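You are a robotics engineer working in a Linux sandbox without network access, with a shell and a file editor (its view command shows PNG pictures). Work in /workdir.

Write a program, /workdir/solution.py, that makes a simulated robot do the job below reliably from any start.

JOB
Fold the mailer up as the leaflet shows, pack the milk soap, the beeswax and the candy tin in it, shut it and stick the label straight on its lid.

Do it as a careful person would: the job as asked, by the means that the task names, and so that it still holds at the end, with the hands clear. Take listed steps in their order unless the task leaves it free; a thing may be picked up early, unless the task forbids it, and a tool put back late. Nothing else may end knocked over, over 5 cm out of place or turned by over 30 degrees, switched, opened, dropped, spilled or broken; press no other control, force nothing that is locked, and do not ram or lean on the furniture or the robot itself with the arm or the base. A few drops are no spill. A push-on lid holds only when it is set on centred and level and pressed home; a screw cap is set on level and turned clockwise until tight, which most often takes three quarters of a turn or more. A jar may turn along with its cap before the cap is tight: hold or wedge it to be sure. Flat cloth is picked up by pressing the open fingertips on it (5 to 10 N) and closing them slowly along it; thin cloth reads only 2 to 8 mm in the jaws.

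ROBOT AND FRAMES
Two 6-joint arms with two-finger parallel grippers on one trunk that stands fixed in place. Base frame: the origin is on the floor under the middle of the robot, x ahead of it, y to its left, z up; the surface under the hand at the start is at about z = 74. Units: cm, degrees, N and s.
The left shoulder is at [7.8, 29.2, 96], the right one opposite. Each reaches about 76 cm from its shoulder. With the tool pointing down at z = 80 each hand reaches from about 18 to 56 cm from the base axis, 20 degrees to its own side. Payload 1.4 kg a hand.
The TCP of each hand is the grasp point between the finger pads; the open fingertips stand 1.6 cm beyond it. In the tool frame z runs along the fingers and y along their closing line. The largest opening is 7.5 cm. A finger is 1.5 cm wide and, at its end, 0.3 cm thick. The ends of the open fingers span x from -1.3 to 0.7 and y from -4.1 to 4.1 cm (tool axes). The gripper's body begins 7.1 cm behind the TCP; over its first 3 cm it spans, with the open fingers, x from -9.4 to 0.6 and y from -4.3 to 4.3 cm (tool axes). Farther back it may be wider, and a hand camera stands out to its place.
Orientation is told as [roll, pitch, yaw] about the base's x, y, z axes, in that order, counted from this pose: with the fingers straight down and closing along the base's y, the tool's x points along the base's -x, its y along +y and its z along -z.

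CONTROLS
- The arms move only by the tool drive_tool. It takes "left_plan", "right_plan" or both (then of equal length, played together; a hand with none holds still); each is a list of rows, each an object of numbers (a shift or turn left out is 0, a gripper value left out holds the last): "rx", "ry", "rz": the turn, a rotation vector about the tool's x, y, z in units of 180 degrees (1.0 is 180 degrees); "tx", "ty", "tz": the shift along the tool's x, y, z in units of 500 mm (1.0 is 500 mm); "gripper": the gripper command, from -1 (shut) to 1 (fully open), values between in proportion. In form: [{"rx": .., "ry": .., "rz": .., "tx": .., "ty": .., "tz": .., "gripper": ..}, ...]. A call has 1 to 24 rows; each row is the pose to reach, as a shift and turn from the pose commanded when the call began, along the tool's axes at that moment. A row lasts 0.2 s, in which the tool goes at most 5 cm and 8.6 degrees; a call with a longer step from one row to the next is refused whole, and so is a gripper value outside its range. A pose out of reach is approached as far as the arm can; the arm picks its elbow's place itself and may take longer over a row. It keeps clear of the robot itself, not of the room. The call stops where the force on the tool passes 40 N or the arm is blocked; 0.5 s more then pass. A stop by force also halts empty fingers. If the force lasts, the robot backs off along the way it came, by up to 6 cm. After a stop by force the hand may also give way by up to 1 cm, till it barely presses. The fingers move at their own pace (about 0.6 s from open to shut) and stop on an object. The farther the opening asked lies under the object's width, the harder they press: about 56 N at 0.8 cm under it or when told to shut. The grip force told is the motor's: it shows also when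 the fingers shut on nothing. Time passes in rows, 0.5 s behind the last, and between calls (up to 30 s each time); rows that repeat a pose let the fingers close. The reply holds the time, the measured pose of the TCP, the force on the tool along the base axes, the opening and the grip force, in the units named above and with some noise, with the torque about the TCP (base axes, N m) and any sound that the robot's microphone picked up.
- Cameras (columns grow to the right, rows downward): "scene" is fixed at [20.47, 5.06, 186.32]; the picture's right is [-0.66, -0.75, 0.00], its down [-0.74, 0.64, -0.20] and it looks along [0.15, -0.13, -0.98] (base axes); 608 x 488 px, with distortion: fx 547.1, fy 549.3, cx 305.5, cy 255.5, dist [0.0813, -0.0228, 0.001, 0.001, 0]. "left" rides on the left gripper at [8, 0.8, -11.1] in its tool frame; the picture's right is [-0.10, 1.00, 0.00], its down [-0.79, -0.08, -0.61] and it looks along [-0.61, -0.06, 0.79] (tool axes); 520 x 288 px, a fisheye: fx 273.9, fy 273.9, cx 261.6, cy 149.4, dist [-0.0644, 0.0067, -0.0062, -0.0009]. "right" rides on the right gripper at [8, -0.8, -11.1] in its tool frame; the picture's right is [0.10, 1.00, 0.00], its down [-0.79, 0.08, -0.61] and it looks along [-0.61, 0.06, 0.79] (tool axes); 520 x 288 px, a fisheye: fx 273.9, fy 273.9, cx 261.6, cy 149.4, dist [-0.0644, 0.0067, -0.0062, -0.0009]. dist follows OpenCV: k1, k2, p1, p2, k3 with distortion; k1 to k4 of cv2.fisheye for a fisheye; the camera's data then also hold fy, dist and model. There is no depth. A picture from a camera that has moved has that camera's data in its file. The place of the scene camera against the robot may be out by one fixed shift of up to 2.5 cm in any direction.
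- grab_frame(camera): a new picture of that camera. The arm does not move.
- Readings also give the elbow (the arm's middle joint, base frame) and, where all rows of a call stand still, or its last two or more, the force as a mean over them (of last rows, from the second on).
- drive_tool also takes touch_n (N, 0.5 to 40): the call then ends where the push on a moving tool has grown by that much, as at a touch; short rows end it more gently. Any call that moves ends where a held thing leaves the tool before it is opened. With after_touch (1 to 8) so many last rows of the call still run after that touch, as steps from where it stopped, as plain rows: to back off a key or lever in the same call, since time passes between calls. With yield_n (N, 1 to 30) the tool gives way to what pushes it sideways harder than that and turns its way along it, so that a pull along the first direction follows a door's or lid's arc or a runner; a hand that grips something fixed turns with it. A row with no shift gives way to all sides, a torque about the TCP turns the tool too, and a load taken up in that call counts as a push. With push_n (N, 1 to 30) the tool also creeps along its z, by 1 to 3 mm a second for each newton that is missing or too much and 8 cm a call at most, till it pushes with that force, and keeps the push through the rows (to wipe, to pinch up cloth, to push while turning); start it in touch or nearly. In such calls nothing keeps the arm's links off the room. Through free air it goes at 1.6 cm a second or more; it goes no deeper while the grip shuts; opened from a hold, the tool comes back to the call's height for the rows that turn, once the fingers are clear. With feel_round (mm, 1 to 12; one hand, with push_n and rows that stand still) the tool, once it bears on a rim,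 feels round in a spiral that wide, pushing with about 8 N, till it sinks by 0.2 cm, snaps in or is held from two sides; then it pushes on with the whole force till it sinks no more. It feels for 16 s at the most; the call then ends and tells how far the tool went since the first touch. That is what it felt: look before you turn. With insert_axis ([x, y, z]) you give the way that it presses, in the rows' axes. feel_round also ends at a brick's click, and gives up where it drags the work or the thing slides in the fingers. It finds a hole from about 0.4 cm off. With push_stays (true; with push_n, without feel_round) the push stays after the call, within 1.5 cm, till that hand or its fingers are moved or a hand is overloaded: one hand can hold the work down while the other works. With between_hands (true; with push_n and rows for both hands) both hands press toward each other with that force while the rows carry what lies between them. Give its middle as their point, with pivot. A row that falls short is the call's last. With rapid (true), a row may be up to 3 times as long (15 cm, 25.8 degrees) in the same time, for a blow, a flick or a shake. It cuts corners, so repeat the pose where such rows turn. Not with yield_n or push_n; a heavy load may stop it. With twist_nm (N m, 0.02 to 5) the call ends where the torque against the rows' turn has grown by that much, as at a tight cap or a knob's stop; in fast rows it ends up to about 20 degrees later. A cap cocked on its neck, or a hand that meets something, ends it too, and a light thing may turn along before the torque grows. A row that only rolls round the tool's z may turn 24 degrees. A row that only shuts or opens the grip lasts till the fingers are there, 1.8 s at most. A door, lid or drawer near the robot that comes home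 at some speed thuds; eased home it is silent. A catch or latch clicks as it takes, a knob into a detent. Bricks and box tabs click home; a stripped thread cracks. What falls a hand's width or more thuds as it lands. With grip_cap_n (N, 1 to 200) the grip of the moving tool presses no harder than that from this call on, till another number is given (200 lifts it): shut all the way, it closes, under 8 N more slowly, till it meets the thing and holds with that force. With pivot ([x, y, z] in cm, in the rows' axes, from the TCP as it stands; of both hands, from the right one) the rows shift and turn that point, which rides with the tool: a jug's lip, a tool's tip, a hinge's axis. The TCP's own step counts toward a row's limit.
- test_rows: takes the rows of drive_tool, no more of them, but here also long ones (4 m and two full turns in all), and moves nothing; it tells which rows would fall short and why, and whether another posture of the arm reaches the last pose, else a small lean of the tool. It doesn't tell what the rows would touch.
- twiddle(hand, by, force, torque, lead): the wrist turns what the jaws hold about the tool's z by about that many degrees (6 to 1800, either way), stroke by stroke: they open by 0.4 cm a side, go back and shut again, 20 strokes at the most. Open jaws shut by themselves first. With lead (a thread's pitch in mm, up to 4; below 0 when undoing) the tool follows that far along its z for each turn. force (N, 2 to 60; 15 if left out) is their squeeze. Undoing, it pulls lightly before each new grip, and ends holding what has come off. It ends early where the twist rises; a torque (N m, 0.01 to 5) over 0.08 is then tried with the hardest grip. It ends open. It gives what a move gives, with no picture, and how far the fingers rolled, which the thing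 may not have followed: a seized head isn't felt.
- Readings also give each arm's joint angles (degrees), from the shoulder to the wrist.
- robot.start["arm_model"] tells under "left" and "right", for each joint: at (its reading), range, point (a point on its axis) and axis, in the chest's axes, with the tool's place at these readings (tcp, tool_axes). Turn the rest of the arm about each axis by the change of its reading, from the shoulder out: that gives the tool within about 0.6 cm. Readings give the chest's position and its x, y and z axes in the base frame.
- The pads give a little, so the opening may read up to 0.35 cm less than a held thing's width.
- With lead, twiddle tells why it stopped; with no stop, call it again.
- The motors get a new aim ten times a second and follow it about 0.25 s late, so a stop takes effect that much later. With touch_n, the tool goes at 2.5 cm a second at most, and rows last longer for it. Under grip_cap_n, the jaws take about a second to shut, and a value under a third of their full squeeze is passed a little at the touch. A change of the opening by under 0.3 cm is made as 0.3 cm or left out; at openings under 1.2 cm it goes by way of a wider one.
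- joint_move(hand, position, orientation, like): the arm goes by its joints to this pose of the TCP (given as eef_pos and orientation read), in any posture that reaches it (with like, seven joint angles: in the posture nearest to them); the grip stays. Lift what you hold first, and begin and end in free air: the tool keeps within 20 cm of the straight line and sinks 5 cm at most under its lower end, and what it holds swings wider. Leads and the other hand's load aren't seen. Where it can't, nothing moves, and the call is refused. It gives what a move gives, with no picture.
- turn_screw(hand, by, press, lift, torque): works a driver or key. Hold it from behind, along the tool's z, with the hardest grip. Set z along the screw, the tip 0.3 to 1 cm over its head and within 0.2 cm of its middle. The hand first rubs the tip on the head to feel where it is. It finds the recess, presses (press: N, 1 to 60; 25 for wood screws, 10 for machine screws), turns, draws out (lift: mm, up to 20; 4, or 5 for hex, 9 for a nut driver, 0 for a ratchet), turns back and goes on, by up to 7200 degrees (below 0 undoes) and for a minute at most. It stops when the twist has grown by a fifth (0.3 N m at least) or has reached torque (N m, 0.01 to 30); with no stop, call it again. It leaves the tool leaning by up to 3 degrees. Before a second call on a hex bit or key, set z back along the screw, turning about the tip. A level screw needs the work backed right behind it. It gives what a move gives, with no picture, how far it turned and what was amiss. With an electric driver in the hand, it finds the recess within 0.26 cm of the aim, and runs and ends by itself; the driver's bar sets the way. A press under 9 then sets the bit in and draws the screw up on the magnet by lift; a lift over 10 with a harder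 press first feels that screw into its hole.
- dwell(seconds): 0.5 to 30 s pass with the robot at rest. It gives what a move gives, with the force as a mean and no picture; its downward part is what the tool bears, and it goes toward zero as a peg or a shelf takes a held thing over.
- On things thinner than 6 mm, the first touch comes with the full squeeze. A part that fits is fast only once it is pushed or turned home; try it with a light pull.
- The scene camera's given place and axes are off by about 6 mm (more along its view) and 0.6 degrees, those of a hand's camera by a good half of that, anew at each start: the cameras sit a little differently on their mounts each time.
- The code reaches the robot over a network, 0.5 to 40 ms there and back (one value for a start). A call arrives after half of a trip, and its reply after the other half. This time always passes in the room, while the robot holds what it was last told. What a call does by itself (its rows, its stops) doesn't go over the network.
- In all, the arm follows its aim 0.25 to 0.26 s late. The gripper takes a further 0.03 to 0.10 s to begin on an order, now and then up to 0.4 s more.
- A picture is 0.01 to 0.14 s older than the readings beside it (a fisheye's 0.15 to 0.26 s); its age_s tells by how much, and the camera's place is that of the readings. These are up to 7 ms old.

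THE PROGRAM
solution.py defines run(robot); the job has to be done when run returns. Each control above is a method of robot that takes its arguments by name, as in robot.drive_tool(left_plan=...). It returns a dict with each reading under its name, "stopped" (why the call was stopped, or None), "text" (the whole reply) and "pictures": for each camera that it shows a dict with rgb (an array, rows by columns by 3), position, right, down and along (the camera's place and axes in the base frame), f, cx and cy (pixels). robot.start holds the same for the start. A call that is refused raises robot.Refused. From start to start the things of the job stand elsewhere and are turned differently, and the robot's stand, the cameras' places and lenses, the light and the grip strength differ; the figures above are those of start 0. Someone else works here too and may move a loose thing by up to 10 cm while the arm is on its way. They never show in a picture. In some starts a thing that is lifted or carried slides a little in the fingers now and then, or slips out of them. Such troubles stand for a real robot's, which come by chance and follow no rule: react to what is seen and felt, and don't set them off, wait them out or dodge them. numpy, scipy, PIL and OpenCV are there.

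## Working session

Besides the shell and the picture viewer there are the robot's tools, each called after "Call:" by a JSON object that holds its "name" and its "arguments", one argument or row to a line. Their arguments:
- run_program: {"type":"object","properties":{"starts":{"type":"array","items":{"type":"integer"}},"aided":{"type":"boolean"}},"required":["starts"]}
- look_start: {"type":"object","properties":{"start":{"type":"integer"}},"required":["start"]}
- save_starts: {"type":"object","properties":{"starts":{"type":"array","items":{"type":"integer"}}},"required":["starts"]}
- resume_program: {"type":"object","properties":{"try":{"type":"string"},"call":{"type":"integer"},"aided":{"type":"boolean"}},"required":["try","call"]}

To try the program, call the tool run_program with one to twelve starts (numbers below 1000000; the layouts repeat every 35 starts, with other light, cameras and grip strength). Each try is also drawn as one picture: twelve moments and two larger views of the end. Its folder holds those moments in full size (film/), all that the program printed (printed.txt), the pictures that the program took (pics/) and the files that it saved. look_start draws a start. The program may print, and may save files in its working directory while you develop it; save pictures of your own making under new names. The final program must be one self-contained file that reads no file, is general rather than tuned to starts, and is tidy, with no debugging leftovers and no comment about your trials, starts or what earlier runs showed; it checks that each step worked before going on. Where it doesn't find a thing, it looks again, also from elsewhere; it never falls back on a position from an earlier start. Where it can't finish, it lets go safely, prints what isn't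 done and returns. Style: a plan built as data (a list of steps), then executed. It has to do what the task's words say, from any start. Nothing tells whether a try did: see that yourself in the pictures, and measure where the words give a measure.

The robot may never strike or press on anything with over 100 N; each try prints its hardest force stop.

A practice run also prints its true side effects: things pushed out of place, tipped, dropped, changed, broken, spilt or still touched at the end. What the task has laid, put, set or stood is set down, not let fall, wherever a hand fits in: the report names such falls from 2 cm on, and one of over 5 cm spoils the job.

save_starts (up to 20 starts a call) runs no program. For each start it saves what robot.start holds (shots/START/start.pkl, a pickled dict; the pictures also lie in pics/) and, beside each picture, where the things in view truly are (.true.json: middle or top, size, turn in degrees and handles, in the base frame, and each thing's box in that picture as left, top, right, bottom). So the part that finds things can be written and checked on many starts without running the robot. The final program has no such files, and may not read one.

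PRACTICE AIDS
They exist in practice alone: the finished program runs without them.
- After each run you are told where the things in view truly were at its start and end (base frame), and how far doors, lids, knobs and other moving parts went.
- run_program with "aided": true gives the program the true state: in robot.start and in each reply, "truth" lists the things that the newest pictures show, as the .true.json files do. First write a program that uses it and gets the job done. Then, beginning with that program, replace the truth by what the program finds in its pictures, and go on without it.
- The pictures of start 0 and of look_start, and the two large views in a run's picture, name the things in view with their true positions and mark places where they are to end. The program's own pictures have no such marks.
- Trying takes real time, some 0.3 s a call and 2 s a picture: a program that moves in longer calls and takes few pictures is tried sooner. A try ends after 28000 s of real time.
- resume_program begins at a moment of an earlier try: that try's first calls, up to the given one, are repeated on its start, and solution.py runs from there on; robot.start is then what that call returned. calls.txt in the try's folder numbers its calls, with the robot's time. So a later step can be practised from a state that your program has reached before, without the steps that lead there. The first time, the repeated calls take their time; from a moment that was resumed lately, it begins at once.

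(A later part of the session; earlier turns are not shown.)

```bash
cd /workdir; cat src/50_planner.py src/70_robot.py
```

```text
# ---------------------------------------------------------------- rehearsing and placing

def stack(goals):
    return Goal(*map(np.array, zip(*goals)))


def interpolate(starts, goals, step, turn):
    """Tracks of equal length from each hand's start through its goals."""
    tracks, starts = {hand: [] for hand in goals}, dict(starts)
    for ends in zip(*goals.values()):
        legs, count = [], 1
        for hand, b in zip(goals, ends):
            a, starts[hand] = starts[hand], b
            if a.width == b.width:
                a = a._replace(point=a.point + a.axes @ (b.offset - a.offset), offset=b.offset)
            spin = turn_between(a.axes, b.axes)
            count = max(count, norm(b.point - a.point) / step, norm(spin) / turn,
                        norm(b.force - a.force) / 4, abs(b.width - a.width) / 2)
            legs.append((hand, a, b, spin))
        for f in np.linspace(0, 1, int(np.ceil(count - 1e-6)) + 1)[1:]:
            for hand, a, b, spin in legs:
                mixed = Goal(*[p + f * (q - p) for p, q in zip(a, b)])
                tracks[hand].append(mixed._replace(axes=a.axes @ rot(f * spin)))
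    return tracks


def moments(script):
    """Where the hands are in the course of a script, without those that differ little."""
    now, kept = {}, []

    def note():
        last = kept[-1] if kept else {}
        if now and (set(now) != set(last) or any(
                norm(g.point - last[h].point) + norm(turn_between(g.axes, last[h].axes)) / 4
                + norm(g.force - last[h].force) / 2 > 2 for h, g in now.items())):
            kept.append(dict(now))

    for entry in script:
        if isinstance(entry, Travel):
            now[entry.hand] = entry.goal
            now = {hand: goal for hand, goal in now.items() if goal}
            note()
        moves = entry.moves if isinstance(entry, Scoop) else [entry]
        for goals in [m.goals for m in moves if isinstance(m, Move)]:
            tracks = interpolate({h: now.get(h, goals[h][0]) for h in goals}, goals, 2, 8)
            for row in zip(*tracks.values()):
                now.update(zip(tracks, row))
                note()
    return kept


def in_batches(function, values, size):
    return np.concatenate([function(values[k:k + size]) for k in range(0, len(values), size)])


def walk_back(previous, node):
    """The nodes of a shortest path, from its start to this node."""
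    chain = [node]
    while previous[chain[0]] >= 0:
        chain.insert(0, previous[chain[0]])
    return chain


def block_distance(points, site, size):
    """Distance of points from a block that stands on the table."""
    axes, origin = frame(site)
    local = (points - origin) @ axes - UP * size[2] / 2
    return norm(np.maximum(abs(local) - np.divide(size, 2), 0))


class Room:
    """What the arms and the mailer have to keep clear of, and the reckoning of how well they do.
    Every `slack` is a margin in about cm: below zero the thing cannot be done."""
    TRUNK_FRONT, TRUNK_TOP = 16.6, 86.0

    def __init__(self):
        self.arms = {hand: Arm(hand) for hand in HANDS}
        self.near, self.right, self.left = 0.0, -80.0, 80.0
        self.leaflet = np.array([200.0, 0, 0])   # the middle of its foot, and the foot's slope
        self.label, self.items = None, {}
        self.site, self.angles, self.card = None, FLAT, KDTree([ZERO])

    def place_mailer(self, site, angles):
        self.site, self.angles = site, angles
        self.card = KDTree(at_site(site, surface_points(angles)))

    def surroundings(self):
        """The part of the table that the mailer and the hands round it take up."""
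        return KDTree(self.site[:2] + 14 * heading(np.arange(0, 360, 10.0))[:, :2])

    def off_leaflet(self, points):
        x, y, z = np.moveaxis(points - [*self.leaflet[:2], TABLE], -1, 0)
        return np.maximum(0.87 * (self.leaflet[2] * y - x) + 0.45 * z, abs(y) - 23)

    def distance(self, points):
        """Distance of points from the feeder, the leaning leaflet and the walls."""
        distance = np.minimum(self.off_leaflet(points), 68 - abs(points[..., 1]))
        if self.label is None:
            return distance
        feeder = self.label + np.r_[heading(self.label[2])[:2] * (FEEDER_BEHIND_LABEL - 1.2), 0]
        return np.minimum(distance, block_distance(points, feeder, FEEDER_SIZE + 2.4 * X))

    def clearance(self, hull, parts=slice(None)):
        around = (self.distance(hull_points(hull, 4)).min(-1) - HULL_RADIUS)[..., parts].min(-1)
        above = (hull[..., 2].min(-1) - TABLE - HULL_RADIUS)[..., PAST_FINGERS].min(-1)
        return np.minimum(around - 0.5, above + 0.5)

    def loose_clearance(self, hull, without=None):
        """How far hulls keep from the mailer and the items."""
        points = hull_points(hull, 6)
        distance = self.card.query(points, distance_upper_bound=10)[0]
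        for name in self.items.keys() - {without}:
            distance = np.minimum(distance, block_distance(points, self.items[name], ITEMS[name][:3]))
        return (distance.min(-1) - HULL_RADIUS).min(-1)

    def trunk_clearance(self, hull):
        outside = np.maximum(hull[..., 0] - self.TRUNK_FRONT, hull[..., 2] - self.TRUNK_TOP)
        return (outside.min(-1) - HULL_RADIUS).min(-1)

    def hand_slack(self, hand, goal, parts=slice(None)):
        """The slack of one arm at goals in the room's frame, and its true and commanded hulls."""
        arm = self.arms[hand]
        q, reach = arm.joints(goal)
        sent = q + arm.preload(q, goal)
        true, told = arm.hull(arm.posture(q), goal.width), arm.hull(arm.nominal(sent), goal.width)
        bent = (np.minimum(q, sent)[..., 2] - FOREARM_KINK - 12) / 6
        off_table = goal.point[..., 0] - self.near - 0.5 + 5 * np.maximum(
            goal.point[..., 2] - TABLE - 1, 0)
        slacks = [reach + 0.5, bent, (joint_slack(sent) - 1) / 3, (joint_slack(q) - 1) / 3,
                  self.clearance(true, parts), self.trunk_clearance(told), off_table]
        return np.min(np.broadcast_arrays(*slacks), 0), true, told

    def hands_slack(self, goals, parts=slice(None)):
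        """The slack of one hand, or of both and between them, at goals in the room's frame."""
        slacks, *hulls = zip(*[self.hand_slack(*pair, parts) for pair in goals.items()])
        slack = np.min(slacks, 0)
        if len(goals) == 2:
            uncrossed = goals['left'].point[..., 1] - goals['right'].point[..., 1] + 8
            slack = np.minimum(slack, uncrossed / 4)
            alive = slack > -1
            for left, right in hulls * alive.any().item():
                slack[alive] = np.minimum(slack[alive], hull_gap(left[alive], right[alive]) + 0.3)
        return slack

    def slack(self, rows, sites, parts=slice(None)):
        """The slack of a script's moments (columns) with its frame at each of the sites."""
        sites = np.atleast_2d(np.asarray(sites, float))
        slack = np.zeros((len(sites), len(rows)))
        for hands in {frozenset(row) for row in rows}:
            columns = [k for k, row in enumerate(rows) if row.keys() == hands]
            goals = {hand: stack([rows[k][hand] for k in columns]) for hand in hands}
            slack[:, columns] = in_batches(
                lambda some: self.hands_slack({hand: placed_goal(some[:, None], goal)
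                                               for hand, goal in goals.items()}, parts),
                sites, 1500 // len(columns) + 1)
        return slack

    def mailer_slack(self, sites):
        """How well the mailer stands on the table at the sites, clear of the things round it."""
        card, base = surface_points(self.angles, 4.0), np.c_[PANELS['base'].outline, np.zeros(4)]
        around = in_batches(lambda some: self.distance(at_site(some, card)).min(-1), sites, 300)
        return np.minimum(around - 0.7, at_site(sites, base)[..., 0].min(-1) - self.near)


def course(arm, start, end, shares):
    """Goals on the way between postures; the fingertips go evenly round the shoulder."""
    def polar(q):
        tip = arm.posture(q).tip - arm.shoulder
        return np.stack([bearing(tip), norm(tip[..., :2]), tip[..., 2]], -1)

    shares = shares[:, None]
    swing, radius, height = ((1 - shares) * polar(start) + shares * polar(end)).T
    points = arm.shoulder + radius[:, None] * heading(swing) + height[:, None] * UP
    axes = arm.posture(start + shares * (end - start)).axes
    return Goal(points, axes, np.zeros(len(shares)), 0 * points, 0 * points)


def find_way(room, hand, start, goal, other_hulls, seed):
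    """A short track through free air: the cheapest chain of courses between scattered stops.
    The courses from a stop are examined only once that stop lies on the best chain so far."""
    arm, random = room.arms[hand], np.random.default_rng(seed)

    def toll(track):
        slack, *hulls = room.hand_slack(hand, track._replace(width=max(start.width, goal.width)))
        free = np.min([room.loose_clearance(hulls[0]), room.clearance(hulls[0]) + 1,
                       track.point[:, 2] - TABLE,
                       *[hull_gap(*pair) - 0.5 for pair in zip(hulls, other_hulls)]], 0)
        return (0.3 * np.maximum(3.5 - free, 0) ** 2 + 30 * np.maximum(0.7 - free, 0)
                + 200 * np.maximum(0.2 - slack, 0))

    ends, resting = arm.joints(stack([start, goal]))[0], arm.joints(arm.parked(45))[0]
    stops = course(arm, *ends, np.clip(random.uniform(-1, 2, 150), 0, 1))
    scatter = random.uniform([-16, -16, -2], [8, 16, 26], (150, 3)) - 6 * stops.axes[..., 2]
    stops = shifted(stops, scatter * random.uniform(0.15, 1, (150, 1)))
    q = np.r_[ends, [resting], arm.joints(stops)[0][np.argsort(toll(stops) // 2, stable=True)[:45]]]
    tips = arm.posture(q).tip
    rows = np.maximum(norm(tips[:, None] - tips) / 4.2, abs(q[:, None] - q).max(-1) / 7)
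    cost, unseen, chain = rows + 1, set(range(len(q))), [0, 1]
    while unseen & set(chain):
        stop = min(unseen & set(chain))
        unseen.remove(stop)
        if unseen:
            counts = (2 * rows[stop, list(unseen)]).astype(int) + 1
            others = np.repeat(list(unseen), counts)
            shares = np.concatenate([(np.arange(count) + 0.5) / count for count in counts])
            cost[stop] += np.bincount(others, toll(course(arm, q[stop], q[others], shares)), len(q))
            cost[:, stop] = cost[stop]
        chain = walk_back(dijkstra(cost, indices=0, return_predecessors=True)[1], 1)
    legs = [course(arm, q[a], q[b], np.linspace(0, 1, int(rows[a, b]) + 2)[1:])
            for a, b in zip(chain, chain[1:])]
    track = Goal(*map(np.concatenate, zip(*legs)))
    widths = np.linspace(start.width, goal.width, len(track.point) + 1)[1:]
    return [*map(Goal._make, zip(*track._replace(width=widths)))][:-1] + [goal]


class Routes:
    """The cheapest ways to take the mailer anywhere else. A grip gives the hands' goals with
    the mailer at a site, or drawn `out` from there; on the way it may be changed for another."""
    STEP, SHAPE = np.array([2.5, 2.5, 12.0]), np.array([15, 21, 31])
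    REGRIP = 5

    def __init__(self, room, grips):
        self.corner = np.r_[(room.site[:2] - [22, -22]) % self.STEP[:2] + [22, -22],
                            room.site[2] - 180]
        self.sites = self.corner + self.STEP * np.indices(self.SHAPE).reshape(3, -1).T
        standing = room.mailer_slack(self.sites)
        crowding = np.where(standing > min(-3, room.mailer_slack(room.site[None])[0] - 1),
                            3 * np.maximum(1.5 - standing, 0) ** 2, np.inf)
        self.tolls = np.array([self.toll(room, grip, 0, crowding) for grip in grips])
        *held, free = np.arange((len(grips) + 1) * len(self.sites)).reshape(-1, *self.SHAPE)
        links = []
        for grip, nodes, toll in zip(grips, held, self.tolls):
            links.append((nodes, free, self.REGRIP + self.toll(room, grip, 2.6, toll)))
            for axis in range(3):
                a, cost = (np.moveaxis(v, axis, 0) for v in (nodes, toll.reshape(self.SHAPE)))
                links.append((a[:-1], a[1:], (cost[:-1] + cost[1:]) / 2))
        a, b, cost = (np.concatenate([part.ravel() for part in parts]) for parts in zip(*links))
        a, b, cost = (part[np.isfinite(cost)] for part in (a, b, cost))
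        graph = sparse.csr_matrix((cost, (a, b)), 2 * [free.max() + 1])
        costs, self.previous = dijkstra(graph, False, free.flat[self.cell(room.site)], True)
        self.costs = costs[free.ravel()]

    def toll(self, room, grip, out, base):
        """What it costs at each site, beyond a base cost, to have the hands in this grip."""
        def cost(sites):
            goals = grip(sites, out)
            slack, tilt = room.hands_slack(goals), sum(1 + g.axes[:, 2, 2] for g in goals.values())
            return np.where(slack > -1, 1 + 8 * tilt + 2 * np.maximum(2 - slack, 0) ** 2
                            + 100 * np.maximum(0.4 - slack, 0), np.inf)

        toll, passable = base.copy(), np.isfinite(base)
        if passable.any():
            toll[passable] += in_batches(cost, self.sites[passable], 1500)
        return toll

    def cell(self, sites):
        offsets = sites - self.corner
        offsets[..., 2] %= 360
        cells = np.clip(np.round(offsets / self.STEP).astype(int), 0, self.SHAPE - 1)
        return np.ravel_multi_index(cells.T, self.SHAPE)

    def cost(self, sites):
        return self.costs[self.cell(sites)]

    def legs(self, target):
        """The way to the target as (number of the grip, sites) for each grip that it takes."""
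        free = len(self.tolls)
        chain = walk_back(self.previous, free * len(self.sites) + self.cell(target))
        if len(chain) == 1:
            chain = [self.tolls[:, self.cell(target)].argmin() * len(self.sites) + self.cell(target)]
        grips, cells = np.divmod(chain, len(self.sites))
        changes = np.flatnonzero(np.diff(grips)) + 1
        legs = [(grip, self.sites[some]) for grip, some
                in zip(grips[np.r_[0, changes]], np.split(cells, changes)) if grip != free]
        grip, sites = legs.pop()
        legs.append((grip, np.r_[sites, [[*target[:2], sites[-1, 2] + wrap(target[2] - sites[-1, 2])]]]))
        return [(grip, self.straightened(grip, sites)) for grip, sites in legs]

    def straightened(self, grip, sites):
        way, at = [sites[0]], 0
        while at < len(sites) - 1:
            for to in range(len(sites) - 1, at, -1):
                count = int(2 * abs((sites[to] - sites[at]) / self.STEP).max()) + 2
                line = np.linspace(sites[at], sites[to], count)
                tolls = [self.tolls[grip, self.cell(way)].max() for way in (line, sites[at:to + 1])]
                if tolls[0] <= tolls[1] + 1:
                    break
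            way, at = way + list(line[1:]), to
        return np.array(way)


def choose_site(room, rows, facing, routes):
    """The site near which a script has the most slack, if it is not too far to get to; and that
    slack. The script's moments are tried on all sites only once they have proved to be tight."""
    steps = np.array([2.0, 2.0, 6.0])
    shape = (13, 22, 11)
    sites = [32, -16, facing - 30] + steps * np.indices(shape).reshape(3, -1).T
    cost = routes.cost(sites)
    if not np.isfinite(cost).any():
        raise Trouble('the hands find no way to move the mailer')
    slack, tried = np.clip(room.mailer_slack(sites), -3, 1), set()
    while True:
        nearby = ndimage.uniform_filter(slack.reshape(shape), 3, mode='nearest').ravel()
        best = np.argmax(slack + nearby - 0.005 * cost - 0.002 * abs(sites[:, 2] - facing))
        around = sites[best] + np.r_[[ZERO], np.diag(steps), -np.diag(steps)]
        tight = set(room.slack(rows, around).argmin(1)) - tried
        if not tight:
            return sites[best], slack[best]
        tried |= tight
        alive = slack > -3
        slack[alive] = room.slack([rows[k] for k in tight], sites[alive]).min(1).clip(-3, slack[alive])


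def trodden(room, tracks):
    """The points of the table that the hands come near on their (hand, goals)."""
    points = []
    for hand, goals in tracks:
        hull = hull_points(room.hand_slack(hand, goals)[1], 4)
        points.append(hull[hull[..., 2] - HULL_RADIUS[:, None] < TABLE + 3.5])
    return np.concatenate(points)


def choose_grip(room, name, leans):
    """The item's site, turned the way that the left hand can take it, and the hand's lean."""
    item, site = ITEMS[name], room.items[name]
    turns = np.arange(0, 360, 15 if item.length == item.width else 180)
    choices = [(site + turn * UP, lean) for turn, lean in product(turns, leans)]
    goals = stack([placed_goal(site, item_grip(item, lean, back))
                   for site, lean in choices for back in (0, 3, 5.5, 8)])
    slack, hull, _ = room.hand_slack('left', goals)
    slack = np.minimum(slack, room.loose_clearance(hull, name) + 0.7).reshape(-1, 4).min(1)
    outward = bearing(site - room.arms['left'].shoulder)
    awkward = [abs(lean - 30) / 50 + abs(wrap(site[2] - outward)) / 300 for site, lean in choices]
    best = np.argmax(np.minimum(slack, 1.5) - awkward - 10 * (slack < 0))
    return choices[best] if slack[best] >= 0 else None


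def choose_parking(room, name, lean, busy, overview):
    """A place for an item off the busy part of the table, where it is easily taken up again."""
    places = np.array(list(product(np.arange(room.near + 6, room.near + 42, 2),
                                   np.arange(22, room.left - 6, 2), [TABLE])))
    sites = np.c_[places[:, :2], bearing(places - room.arms['left'].shoulder)]
    rows = [{'left': item_grip(ITEMS[name], angle, back)} for angle in (lean, 30)
            for back in (0, 3, 5.5, 8)]
    apart = [norm(places[:, :2] - site[:2]) - 9.5 for other, site in room.items.items() if other != name]
    fit_for_it = np.min([room.slack(rows, sites).min(1), room.card.query(places)[0] - 7, *apart], 0)
    score = (np.minimum(busy.query(places[:, :2])[0], 9) + 10 * np.minimum(fit_for_it - 0.5, 0)
             + np.minimum(overview.margin(places) - 25, 0).clip(-20) / 10 + 0.1 * places[:, 1] - 0.03 * norm(places[:, :2] - room.items[name][:2]))
    return sites[score.argmax()]


def viewing(arm, aim, toward, zenith, distance, spin, off_axis=28):
    """Goals at which a hand's camera looks at a point past the open fingers."""
    view = leaning(aim, toward, zenith).axes
    axes = view @ rot(np.multiply.outer(spin, UP)) @ rot(off_axis * Y)
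    points = aim - np.asarray(distance)[..., None] * view[..., 2] - apply(axes, arm.seat)
    return Goal(points, axes, 7.5 + 0 * points[..., 0], 0 * points, 0 * points)


def overlook(room, hand, aim):
    """A view from well above a point."""
    ways = np.array(list(product(range(-90, 91, 30), (10, 25, 40, 55), [42], range(-180, 180, 30))))
    goals = viewing(room.arms[hand], np.array(aim), *ways.T, off_axis=20)
    slack, hull, _ = room.hand_slack(hand, goals)
    best = np.argmax(np.minimum(slack, room.loose_clearance(hull) - 2).clip(max=2) - ways[:, 1] / 100)
    return Goal(*(part[best] for part in goals))


def choose_views(room, hand, aim, count, taken):
    """Views of a point from postures unlike one another and unlike those already taken."""
    arm, random = room.arms[hand], np.random.default_rng(len(taken))
    goals = viewing(arm, aim, *random.uniform([-180, 0, 29, -180], [180, 52, 40, 180], (3000, 4)).T)
    slack, hull, _ = room.hand_slack(hand, goals)
    q = arm.joints(goals)[0]
    free = np.flatnonzero((slack > 2.5) & (goals.point[:, 2] > TABLE + 12)
                          & (arm.sign * hull[..., 1].min((-1, -2)) > -28))
    if len(free) < count:
        raise Trouble(f'the {hand} hand finds no view of the table')
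    scale, chosen = 1 / q[free].std(0), []
    for _ in range(count):
        others = np.array([arm.joints(arm.parked(0))[0], *taken, *q[chosen]])
        novelty = norm((q[free, None] - others) * scale).min(1)
        detour = abs(q[free] - (q[chosen[-1]] if chosen else others[0])).max(1)
        chosen.append(free[np.argmax(novelty - np.maximum(detour - 70, 0) / 20)])
    return [Goal(*(part[k] for part in goals)) for k in chosen]


# ---------------------------------------------------------------- driving

ROW_KEYS = ('tx', 'ty', 'tz', 'rx', 'ry', 'rz', 'gripper')
ROWS_A_CALL, ROW_SHIFT, ROW_TURN = 24, 4.7, 8.1


class Rig:
    """The robot itself: turns tracks of goals into its rows, and its frames into Pictures."""

    def __init__(self, robot, arms):
        self.robot, self.arms, self.reply, self.heard = robot, arms, robot.start, ''
        self.scene_pose = camera_pose(robot.start['pictures']['scene'])
        self.sent, self.aimed, self.lag = {}, {}, {}
        for hand, arm in arms.items():
            tip, axes = self.reading(hand)
            position, view = camera_pose(robot.start['pictures'][hand])
            arm.seat, arm.seat_axes = (position - tip) @ axes, axes.T @ view
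            self.adopt_reading(hand)

    def reading(self, hand):
        turn = Rotation.from_euler('xyz', self.reply[hand + '_orientation'], degrees=True)
        axes = turn.as_matrix() @ LEVEL
        return self.reply[hand + '_eef_pos'] + FINGERTIP * axes[:, 2], axes

    def opening(self, hand):
        return self.reply[hand + '_grip_width']

    def joints(self, hand):
        return self.arms[hand].nominal_joints(*self.reading(hand))[0]

    def contact(self, hand):
        """Where the point of contact of the hand's last goal truly is."""
        tip, axes = self.arms[hand].posture(self.joints(hand))[:2]
        return tip + axes @ self.aimed[hand].offset

    def hulls(self, hand):
        """The arm's true hull, and the one by which the robot keeps the other arm off it."""
        arm = self.arms[hand]
        return [arm.hull(posture, self.opening(hand))
                for posture in (arm.posture(self.joints(hand)), arm.nominal(self.sent[hand]))]

    def adopt(self, hand, q):
        """Take these joint readings as the ones commanded."""
        width = self.aimed[hand].width if hand in self.aimed else self.opening(hand)
        self.aimed[hand] = Goal(*self.arms[hand].posture(q)[:2], width, ZERO, ZERO)
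        self.sent[hand], self.lag[hand] = q, np.zeros(6)

    def adopt_reading(self, hand):
        self.adopt(hand, self.joints(hand))

    def call(self, control, **arguments):
        try:
            reply = getattr(self.robot, control)(**arguments)
        except self.robot.Refused as refusal:
            raise Trouble(f'the robot refused: {refusal}') from refusal
        self.reply = {**self.reply, **reply}
        self.heard += reply.get('heard') or ''
        short = [line for line in reply['text'].splitlines()
                 if 'short by' in line or 'out of reach' in line]
        if reply['stopped'] or short:
            reason = reply['stopped'] or short[0]
            for hand in HANDS:
                if hand + '_plan' in arguments or 'out of reach' not in reason:
                    self.adopt_reading(hand)
            raise Trouble(reason)
        return reply

    def synchronise(self, hand):
        """Rows count from the commanded pose, which is unknown at first and after a stop."""
        q = np.clip(self.sent[hand], JOINT_RANGE[0] + 2, JOINT_RANGE[1] - 2)
        tip, axes = self.arms[hand].nominal(q)[:2]
        orientation = Rotation.from_matrix(axes @ LEVEL).as_euler('xyz', degrees=True)
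        self.call('joint_move', hand=hand, position=(tip - FINGERTIP * axes[:, 2]).tolist(),
                  orientation=orientation.tolist(), like=list(self.reply[hand + '_joint angles']))
        self.adopt(hand, q)

    def commands(self, hand, track):
        """The joint aims, from the present one on, that make the soft joints follow a track."""
        arm, goals, lags = self.arms[hand], stack([self.aimed[hand], *track]), [self.lag[hand]]
        q = arm.joints(goals)[0]
        for change in np.diff(q, axis=0):
            lags.append(np.clip(lags[-1] + 3 * change, -JOINT_FRICTION, JOINT_FRICTION))
        self.aimed[hand], self.lag[hand] = track[-1], lags[-1]
        return np.r_[[self.sent[hand]], np.clip(q + arm.preload(q, goals) + lags, *JOINT_RANGE)[1:]]

    def tool_poses(self, hand, q):
        tip, axes = self.arms[hand].nominal(q)[:2]
        return tip - FINGERTIP * axes[..., 2], axes

    def follow(self, tracks, **options):
        """Play tracks of equal length, with as many rows between their goals as it takes."""
        aims, counts = {hand: self.commands(hand, track) for hand, track in tracks.items()}, []
        for hand, q in aims.items():
            tcp, axes = self.tool_poses(hand, q)
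            counts += [norm(np.diff(tcp, axis=0)) / ROW_SHIFT, abs(np.diff(q, axis=0)).max(1) / 9,
                       norm(turn_between(axes[:-1], axes[1:])) / ROW_TURN]
        rows = [(k, share) for k, count in enumerate(np.max(counts, 0).astype(int) + 1)
                for share in np.arange(1, count + 1) / count]
        for first in range(0, len(rows), ROWS_A_CALL):
            index, share = map(np.array, zip(*rows[first:first + ROWS_A_CALL]))
            plans = {}
            for hand, q in aims.items():
                q = np.r_[[self.sent[hand]], q[index] + share[:, None] * (q[index + 1] - q[index])]
                tcp, axes = self.tool_poses(hand, q)
                grip = np.clip([tracks[hand][k].width / 3.75 - 1 for k in index], -1, 1)
                values = np.c_[(tcp[1:] - tcp[0]) @ axes[0] / 50,
                               turn_between(axes[0], axes[1:]) / 180, grip]
                plans[hand + '_plan'] = [dict(zip(ROW_KEYS, row)) for row in values.tolist()]
                self.sent[hand] = q[-1]
            self.call('drive_tool', **plans, **options)

    def move(self, entry, site=None):
        """Play a Move whose goals are given in the frame of a site, or else of the room."""
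        goals = {hand: [goal if site is None else placed_goal(site, goal) for goal in goals]
                 for hand, goals in entry.goals.items()}
        tracks = interpolate(self.aimed, goals, entry.step, entry.turn)
        self.follow({hand: track + entry.hold * track[-1:] for hand, track in tracks.items()},
                    **entry.options)

    def frame(self, camera):
        """A camera's frame and its true pose; for a hand's camera also the joint readings."""
        if camera == 'scene':
            return self.call('grab_frame', camera=camera)['pictures'][camera], self.scene_pose, None
        self.call('dwell', seconds=0.6)
        data = self.call('grab_frame', camera=camera)['pictures'][camera]
        q = self.arms[camera].camera_joints(*camera_pose(data))
        return data, self.arms[camera].camera(q), q
```

```bash
cd /workdir; cat src/80_job.py
```

```text
# ---------------------------------------------------------------- the job

RESTING, STOWED = 45, 85   # how far an arm swings out: clear of the mailer, or of the whole table
BOX_LEANS = (30, 26, 34, 22, 38)
ANY_LEAN = range(0, 51, 5)


class Job:
    """What is known of the room, and the actions of the plan. Each action checks its result and
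    raises Trouble if it is wanting; called again, it goes on from the state that it finds."""

    def __init__(self, robot):
        self.room = Room()
        self.rig = Rig(robot, self.room.arms)
        self.sights = {hand: [] for hand in HANDS}
        self.holder, self.carried, self.packed, self.clicked = None, None, [], []
        self.overview, self.loose, self.tries = None, (), 0
        self.upset = self.closing = False

    # ------------------------------------------------------------ moving

    def travel(self, hand, goal):
        start = self.rig.aimed[hand]
        if norm(goal.point - start.point) + norm(turn_between(goal.axes, start.axes)) > 0.5:
            others = self.rig.hulls(OTHER[hand])
            self.rig.follow({hand: find_way(self.room, hand, start, goal, others, self.tries)})

    def park(self, hand, swing=RESTING):
        self.travel(hand, self.room.arms[hand].parked(swing, self.rig.aimed[hand].width))

    def rest(self):
        for hand in HANDS:
            if not (self.holder and self.holder.hand == hand):
                self.park(hand)

    def play(self, script, site):
        """Play a script that is written in the frame of a site (None: of the room)."""
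        for entry in script:
            match entry:
                case Move():
                    self.rig.move(entry, site)
                case Travel(hand, None):
                    self.park(hand)
                case Travel(hand, goal):
                    self.travel(hand, goal if site is None else placed_goal(site, goal))
                case Scoop():
                    self.scoop(entry, site)
                case Wait(seconds):
                    self.rig.call('dwell', seconds=seconds)
                case Folded(angles):
                    self.room.place_mailer(self.room.site, {**self.room.angles, **angles})
                case Glance():
                    self.glance()
                case Holding(hand, least, most) if not least <= self.rig.opening(hand) <= most:
                    raise Trouble(f'the {hand} hand is {self.rig.opening(hand)} cm open')

    def scoop(self, entry, site):
        """A finger that has lost the edge is held back by it instead of sliding underneath."""
        for _ in range(5):
            self.play(entry.moves, site)
            lag = self.rig.aimed[entry.hand].point - self.rig.contact(entry.hand)
            if lag @ frame(site)[0] @ entry.ahead < 1.1:
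                return
            self.rig.move(entry.undo, site)
        raise Trouble('the finger does not get under the card')

    def hold(self, holder):
        """Change to this hold on the mailer, or to none."""
        if self.holder is not holder:
            if self.holder:
                self.play(self.holder.leave, self.room.site)
                self.holder = None
            self.rest()
            if holder:
                self.play(holder.take, self.room.site)
                self.holder = holder

    def back_off(self):
        """After trouble: put down what is carried, open the fingers, draw back and park."""
        self.holder, self.upset = None, self.room.site is not None
        for hand in HANDS:
            for action in (self.unload, self.draw_back, self.park, self.rig.synchronise):
                try:
                    action(hand)
                except Trouble as trouble:
                    print(f'Backing off the {hand} hand: {trouble}')

    def unload(self, hand):
        goal = pushing(self.rig.aimed[hand], ZERO)
        if hand == 'left' and self.carried in ITEMS:
            self.carried = None
            if self.rig.opening(hand) > 2:
                lowered = shifted(goal, UP * (TABLE + 0.9 - goal.point[2]))
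                self.rig.move(move(hand, lowered, step=0.8, touch_n=20))

    def draw_back(self, hand):
        goal = pushing(self.rig.aimed[hand], ZERO)
        if goal.point[2] < TABLE + 22 and not (hand == 'right' and self.carried == 'label'):
            opened = goal._replace(width=min(self.rig.opening(hand) + 1.2, 7.5))
            self.rig.move(move(hand, goal, opened, hold=2))
            self.rig.move(move(hand, shifted(opened, UP - 6 * goal.axes[:, 2]), step=1.5))

    # ------------------------------------------------------------ looking

    def picture(self, camera):
        data, pose, _ = self.rig.frame(camera)
        picture = Picture(data, *pose)
        picture.keep_to_table(self.room)
        return picture

    def look(self, picture=None):
        """Find the mailer and its loose creases anew; if it is not where it was, search for it."""
        room, picture = self.room, picture or self.picture('scene')
        found = locate_mailer([picture], room.site, room.angles, self.loose)
        if found[2] > 0.08:
            found = min(found, locate_mailer([picture], search_mailer(picture, room.site, room.angles),
                                             room.angles, self.loose), key=lambda state: state[2])
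        if found[2] > 0.25:
            raise Trouble('the mailer does not look as it should')
        room.place_mailer(*found[:2])

    def glance(self):
        """Someone may have moved the mailer while the arm was on its way."""
        site, _, doubt = locate_mailer([self.picture('scene')], self.room.site, self.room.angles)
        if norm((site - self.room.site) / [1.2, 1.2, 5]) > 1 or doubt > 0.25:
            raise Trouble('the mailer has moved')

    def sighted(self, picture, name, around=None):
        """A thing's site in a picture, sought on all the table or only around a place."""
        room = self.room
        x, y = GRID[..., 0] - room.near, GRID[..., 1]
        where = (x > 0) & (x < 50) & (y > room.right) & (y < room.left) & (room.off_leaflet(GRID) > 1)
        where &= unit(picture.position - GRID)[..., 2] > 0.45
        if around is not None:
            where &= norm(GRID[..., :2] - around[:2]) < 16
        if name == 'label':
            return find_label(picture, where)
        return find_item(picture, name, where & (norm(GRID[..., :2] - room.site[:2]) > 9))

    def find(self, name, picture):
        """A thing's site from the scene camera's picture, or else from a hand's camera."""
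        room, hand = self.room, 'right' if name == 'label' else 'left'
        aims = [room.items[name]] if name in room.items else []
        aims += [(room.near + x, SIGN[hand] * y) for x, y in product((12, 34, 23), (46, 28, 10))]
        site = self.sighted(picture, name)
        for aim in aims:
            if site is None:
                self.travel(hand, overlook(room, hand, [*aim[:2], TABLE]))
                site = self.sighted(self.picture(hand), name)
        if site is None:
            raise Trouble(f'the {name} is nowhere to be seen')
        return site

    def take_stock(self):
        """Find the mailer and the items anew, on the table or in the box."""
        self.park('left', STOWED + 20 * (self.tries % 2))
        picture = self.picture('scene')
        self.look(picture)
        if len(self.clicked) == 2 and not self.closing:
            self.packed = [name for name in ITEMS if shows_in_box(picture, name, self.room.site)]
        self.room.items = {name: self.find(name, picture) for name in ITEMS if name not in self.packed}
        self.upset = False

    def survey(self):
        room, rig = self.room, self.rig
        for hand in HANDS:
            rig.synchronise(hand)
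        for hand in sorted(HANDS, key=lambda hand: -SIGN[hand] * rig.aimed[hand].point[1]):
            self.park(hand, STOWED + (0, 20, -20)[self.tries % 3])
        data = rig.frame('scene')[0]
        picture = Picture(data, *camera_pose(data))
        find_table(picture, room)
        picture.keep_to_table(room)
        site, rig.scene_pose, agreeing = seat_scene_camera(picture, find_blank(picture)[0])
        if agreeing < 80:
            raise Trouble('the blank is not to be seen')
        room.place_mailer(site, FLAT)
        picture = self.overview = Picture(data, *rig.scene_pose)
        find_table(picture, room)
        find_leaflet(picture, room, site)
        room.label = self.find('label', picture)
        room.items = {name: self.find(name, picture) for name in ITEMS}

    def calibrate(self, views):
        """Learn how each arm's readings are off from its camera's views of the flat blank."""
        for hand, arm in self.room.arms.items():
            site, sights = self.room.site, []
            middle = at_site(site, 5 * X[None])[0]
            for goal in choose_views(self.room, hand, middle, views + self.tries,
                                     [sight.q for sight in self.sights[hand]]):
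                self.travel(hand, goal)
                data, pose, q = self.rig.frame(hand)
                sights.append(sight_of_blank(data, pose, q, self.room))
            self.park(hand)
            self.look()
            if norm((self.room.site - site) / [0.5, 0.5, 1.5]) > 1:
                raise Trouble('the blank has moved')
            self.sights[hand] += filter(None, sights)
            if len(self.sights[hand]) < 3 or calibrate(arm, self.sights[hand]) < 0.7 * len(self.sights[hand]):
                self.sights[hand] = []
                raise Trouble(f'the views of the {hand} hand do not agree')
            self.rig.adopt(hand, self.rig.sent[hand])

    # ------------------------------------------------------------ folding

    def bring(self, facing, scripts):
        """Take the mailer to where the hands can play these scripts, and clear the items away."""
        room, rows, enough = self.room, [row for script in scripts for row in moments(script)], 0.4
        self.loose = ()
        for attempt in range(7):
            if min(room.slack(rows, room.site).min(), room.mailer_slack(room.site[None])[0]) >= enough:
                return self.clear_way(rows, [room.site], [])
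            if room.angles:
                grips = [partial(by_front_wall, hand) for hand in HANDS]
            else:
                grips = [partial(in_notches, room.arms, *way) for way in product(NOTCH_PAIRS, (60, -30))]
            routes = Routes(room, grips)
            target, slack = choose_site(room, rows, facing, routes)
            enough = min(slack - 0.5, 0.2 - 0.1 * attempt)
            if slack < -1.2:
                raise Trouble('there is no room for the next folds')
            legs = routes.legs(target)
            self.clear_way(rows, np.concatenate([sites for _, sites in legs]),
                           [pair for grip, sites in legs for pair in grips[grip](sites).items()])
            grip, sites = legs[0]
            if room.angles:
                self.hold(WALL_HOLD[HANDS[grip]])
                self.play(carry(HANDS[grip], sites), None)
            else:
                self.rest()
                self.play(slide_blank(grips[grip], sites), None)
            room.place_mailer(sites[-1], room.angles)
            self.rest()
            self.look()
        raise Trouble('the mailer does not get to its place')

    def fold(self, holder, script, least):
        """Play a script under a hold, unless its creases already stand at their `least` angles.
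        Of each pair of these the first is demanded at the first try, the second later on."""
        def wanting(which):
            return [name for name, angles in least.items() if self.room.angles.get(name, 0) < angles[which]]

        if wanting(0):
            self.hold(holder)
            if holder and not self.rig.aimed[holder.hand].force.any():
                self.play(holder.bear, self.room.site)
            self.loose = tuple(dict.fromkeys(['back', 'front', *least]))
            self.play(script, self.room.site)
            self.rest()
            self.look()
            for name in wanting(min(self.tries, 1)):
                raise Trouble(f'the {name} stands at only {self.room.angles[name]:.0f} degrees')

    def click(self, hand):
        """Press a rolled wall till its tabs are heard to click home."""
        if hand not in self.clicked:
            self.hold(None)
            self.look()
            self.play(reseat_tabs(hand) * bool(self.tries) + click_side_wall(hand), self.room.site)
            self.rest()
            self.loose = ('back', hand + ' outer')
            self.look()
            if 'click' not in self.rig.heard:
                raise Trouble(f'the {hand} wall did not click')
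            self.clicked.append(hand)
            self.rig.heard = ''

    # ------------------------------------------------------------ the items

    def clear_way(self, rows, sites, tracks):
        """Move the items that lie where the mailer or the hands will pass, or behind the mailer."""
        room = self.room
        tracks = tracks + [(hand, placed_goal(sites[-1], stack([row[hand] for row in rows if hand in row])))
                           for hand in HANDS]
        card = at_site(sites, surface_points(room.angles, 3.0)).reshape(-1, 3)
        behind = GRID[::4, ::4][GRID[::4, ::4, 1] < sites[-1][1] + 14]
        busy = KDTree(np.r_[trodden(room, tracks), card[card[:, 2] < TABLE + 3], behind][:, :2])

        def helps(name):
            now = busy.query(room.items[name][:2])[0]
            return (now < ITEMS[name].length / 2 + 1.5
                    and now + 2 < busy.query(choose_parking(room, name, 30, busy, self.overview)[:2])[0])

        for _ in range(len(room.items) + 2):
            names = list(filter(helps, room.items))
            if names:
                self.hold(None)
                self.relocate(min(names, key=lambda name: not choose_grip(room, name, ANY_LEAN)), busy)

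    def take(self, name, site, lean):
        """Pick up an item, checking its place from just above it."""
        item = ITEMS[name]
        self.play([Travel('left', item_grip(item, lean, 8))], site)
        seen = self.sighted(self.picture('left'), name, site)
        if seen is None:
            raise Trouble(f'the {name} is not where it was')
        change = np.r_[seen[:2] - site[:2], (item.length != item.width) * wrap(seen[2] - site[2], 180)]
        if norm(change / [3, 3, 25]) > 1:
            self.room.items[name] = seen
            raise Trouble(f'the {name} has moved')
        self.carried = name
        del self.room.items[name]
        self.play(pick_up(item, lean, 15 + 5 * self.tries), site + change)

    def relocate(self, name, busy):
        """Put an item where it is out of the way and easy to take; a far one is drawn nearer."""
        room, item = self.room, ITEMS[name]
        grip = choose_grip(room, name, ANY_LEAN)
        if grip:
            parking = choose_parking(room, name, grip[1], busy, self.overview)
            self.take(name, *grip)
            self.play(set_down(item, grip[1]), parking)
            self.carried, room.items[name] = None, parking
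        else:
            site = np.r_[room.items[name][:2], bearing(room.items[name] - room.arms['left'].shoulder)]
            scripts = [rake(item, *way) for way in product((25, 35, 45, 55, 62), (1, -1))]
            self.play(max(scripts, key=lambda script: min(room.slack(moments(script), site).min(), 0.3)), site)
        self.take_stock()

    def pack(self, name):
        room = self.room
        if name in self.packed:
            return
        self.hold(None)
        self.rest()
        for _ in range(3):
            grip = choose_grip(room, name, BOX_LEANS)
            if grip:
                break
            self.relocate(name, room.surroundings())
        else:
            raise Trouble(f'the {name} is out of reach')
        self.take(name, *grip)
        self.play(put_in(ITEMS[name], grip[1]), room.site)
        self.carried = None
        self.take_stock()
        if name not in self.packed:
            raise Trouble(f'the {name} is not in the box')

    # ------------------------------------------------------------ lid and label

    def shut(self):
        self.closing = True
        self.fold(None, CLOSING, {'lid': (80, 80)})

    def stick_label(self):
        room = self.room
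        self.loose = ()
        self.park('right', STOWED)
        picture = self.picture('scene')
        self.look(picture)
        if self.carried != 'label':
            room.label = self.find('label', picture)
        laying = {side: max((lay_label(pitch, side) for pitch in (35, 30, 42)),
                            key=lambda script: min(room.slack(moments(script), room.site).min(), 0.2))
                  for side in (-1, 1)}
        ways = list(product((50, 42, 58, 34, 66, 74), (-1, 1), (8, 4, 1)))
        lay_slack = {side: room.slack(moments(script), room.site).min() for side, script in laying.items()}
        pitch, side, pull = max(ways, key=lambda way: min(
            room.slack(moments(peel_label(*way)), room.label, PAST_FINGERS).min(), lay_slack[way[1]], 0.3))
        approach, *peel = peel_label(pitch, side, pull)
        self.play([approach], room.label)
        seen = self.sighted(self.picture('right'), 'label')
        if seen is not None:
            change = np.r_[seen[:2] - room.label[:2], wrap(seen[2] - room.label[2], 180)]
            if norm(change / [2, 2, 12]) > 1:
                raise Trouble('the label has moved')
            room.label = room.label + change
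        self.play(peel, room.label)
        self.carried = 'label'
        self.play(laying[side], room.site)
        self.carried = None

    def press_label(self):
        self.rest()
        self.look()
        self.play(press_label(), self.room.site)
        self.rest()
        self.look()


# ---------------------------------------------------------------- the plan

# `action` is a method of Job; after a failure the plan goes on from so many steps `back`.
Step = namedtuple('Step', 'name action arguments back', defaults=((), 0))
TRIES = 5

BASE_HOLD = base_hold()
WALL_HOLD = {hand: wall_hold(hand) for hand in HANDS}
END_WALLS = [lift_front_wall(), BASE_HOLD.bear + lift_back_wall() + fold_back_wall(),
             fold_front_wall()]
CLOSING = fold_wings() + fold_tuck() + shut_lid()


def side_steps(hand):
    holder = WALL_HOLD[OTHER[hand]]
    ears, back, lift, roll = scripts = [write(hand) for write in (
        fold_ears, right_back_wall, lift_side_wall, roll_side_wall)]
    return [
        Step(f'place the mailer for its {hand} side', Job.bring,
             (0, [sum(scripts, holder.take + holder.bear), click_side_wall(hand)])),
        Step(f'fold the {hand} ears in', Job.fold,
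             (holder, ears, {hand + ' front ear': (45, -90), hand + ' back ear': (45, -90)})),
        Step('stand the back wall upright', Job.fold, (holder, back, {'back': (84, 78)})),
        Step(f'lift the {hand} wall', Job.fold, (holder, lift, {hand + ' outer': (25, 20)})),
        Step(f'roll the {hand} wall over the ears', Job.fold,
             (holder, roll, {hand + ' outer': (80, 78), hand + ' top': (45, 0)}), back=2),
        Step(f'click the {hand} wall home', Job.click, (hand,), back=1)]


PLAN = [
    Step('find the blank, the items and the label', Job.survey),
    Step('calibrate the arms', Job.calibrate, (4,)),
    Step('turn the blank across the table', Job.bring, (90, END_WALLS)),
    Step('calibrate the arms again', Job.calibrate, (5,)),
    Step('lift the front wall', Job.fold, (None, lift_front_wall(), {'front': (12, 10)})),
    Step('lift the back wall', Job.fold, (BASE_HOLD, lift_back_wall(), {'back': (30, 25)})),
    Step('fold the back wall up', Job.fold, (BASE_HOLD, fold_back_wall(), {'back': (75, 70)})),
    Step('fold the front wall up', Job.fold, (None, fold_front_wall(), {'front': (72, 65)})),
    *side_steps('right'),
    *side_steps('left'),
    Step('place the box for closing', Job.bring, (0, [CLOSING, lay_label(35, -1) + press_label()])),
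    *[Step(f'pack the {name}', Job.pack, (name,)) for name in ITEMS],
    Step('shut the lid with its wings and flap inside', Job.shut),
    Step('stick the label on the lid', Job.stick_label),
    Step('press the label down', Job.press_label)]


def run(robot):
    job, failures, index = Job(robot), Counter(), 0
    while index < len(PLAN) and failures[index] < TRIES:
        step, job.tries = PLAN[index], failures[index]
        try:
            if job.upset:
                job.take_stock()
            step.action(job, *step.arguments)
            index += 1
        except Trouble as trouble:
            print(f'Trouble in "{step.name}": {trouble}')
            failures[index] += 1
            job.back_off()
            if failures[index] < TRIES:
                index -= step.back
    if index < len(PLAN):
        print('Not done:', '; '.join(step.name for step in PLAN[index:]))
    else:
        print('The mailer is folded, packed, shut and labelled.')
```

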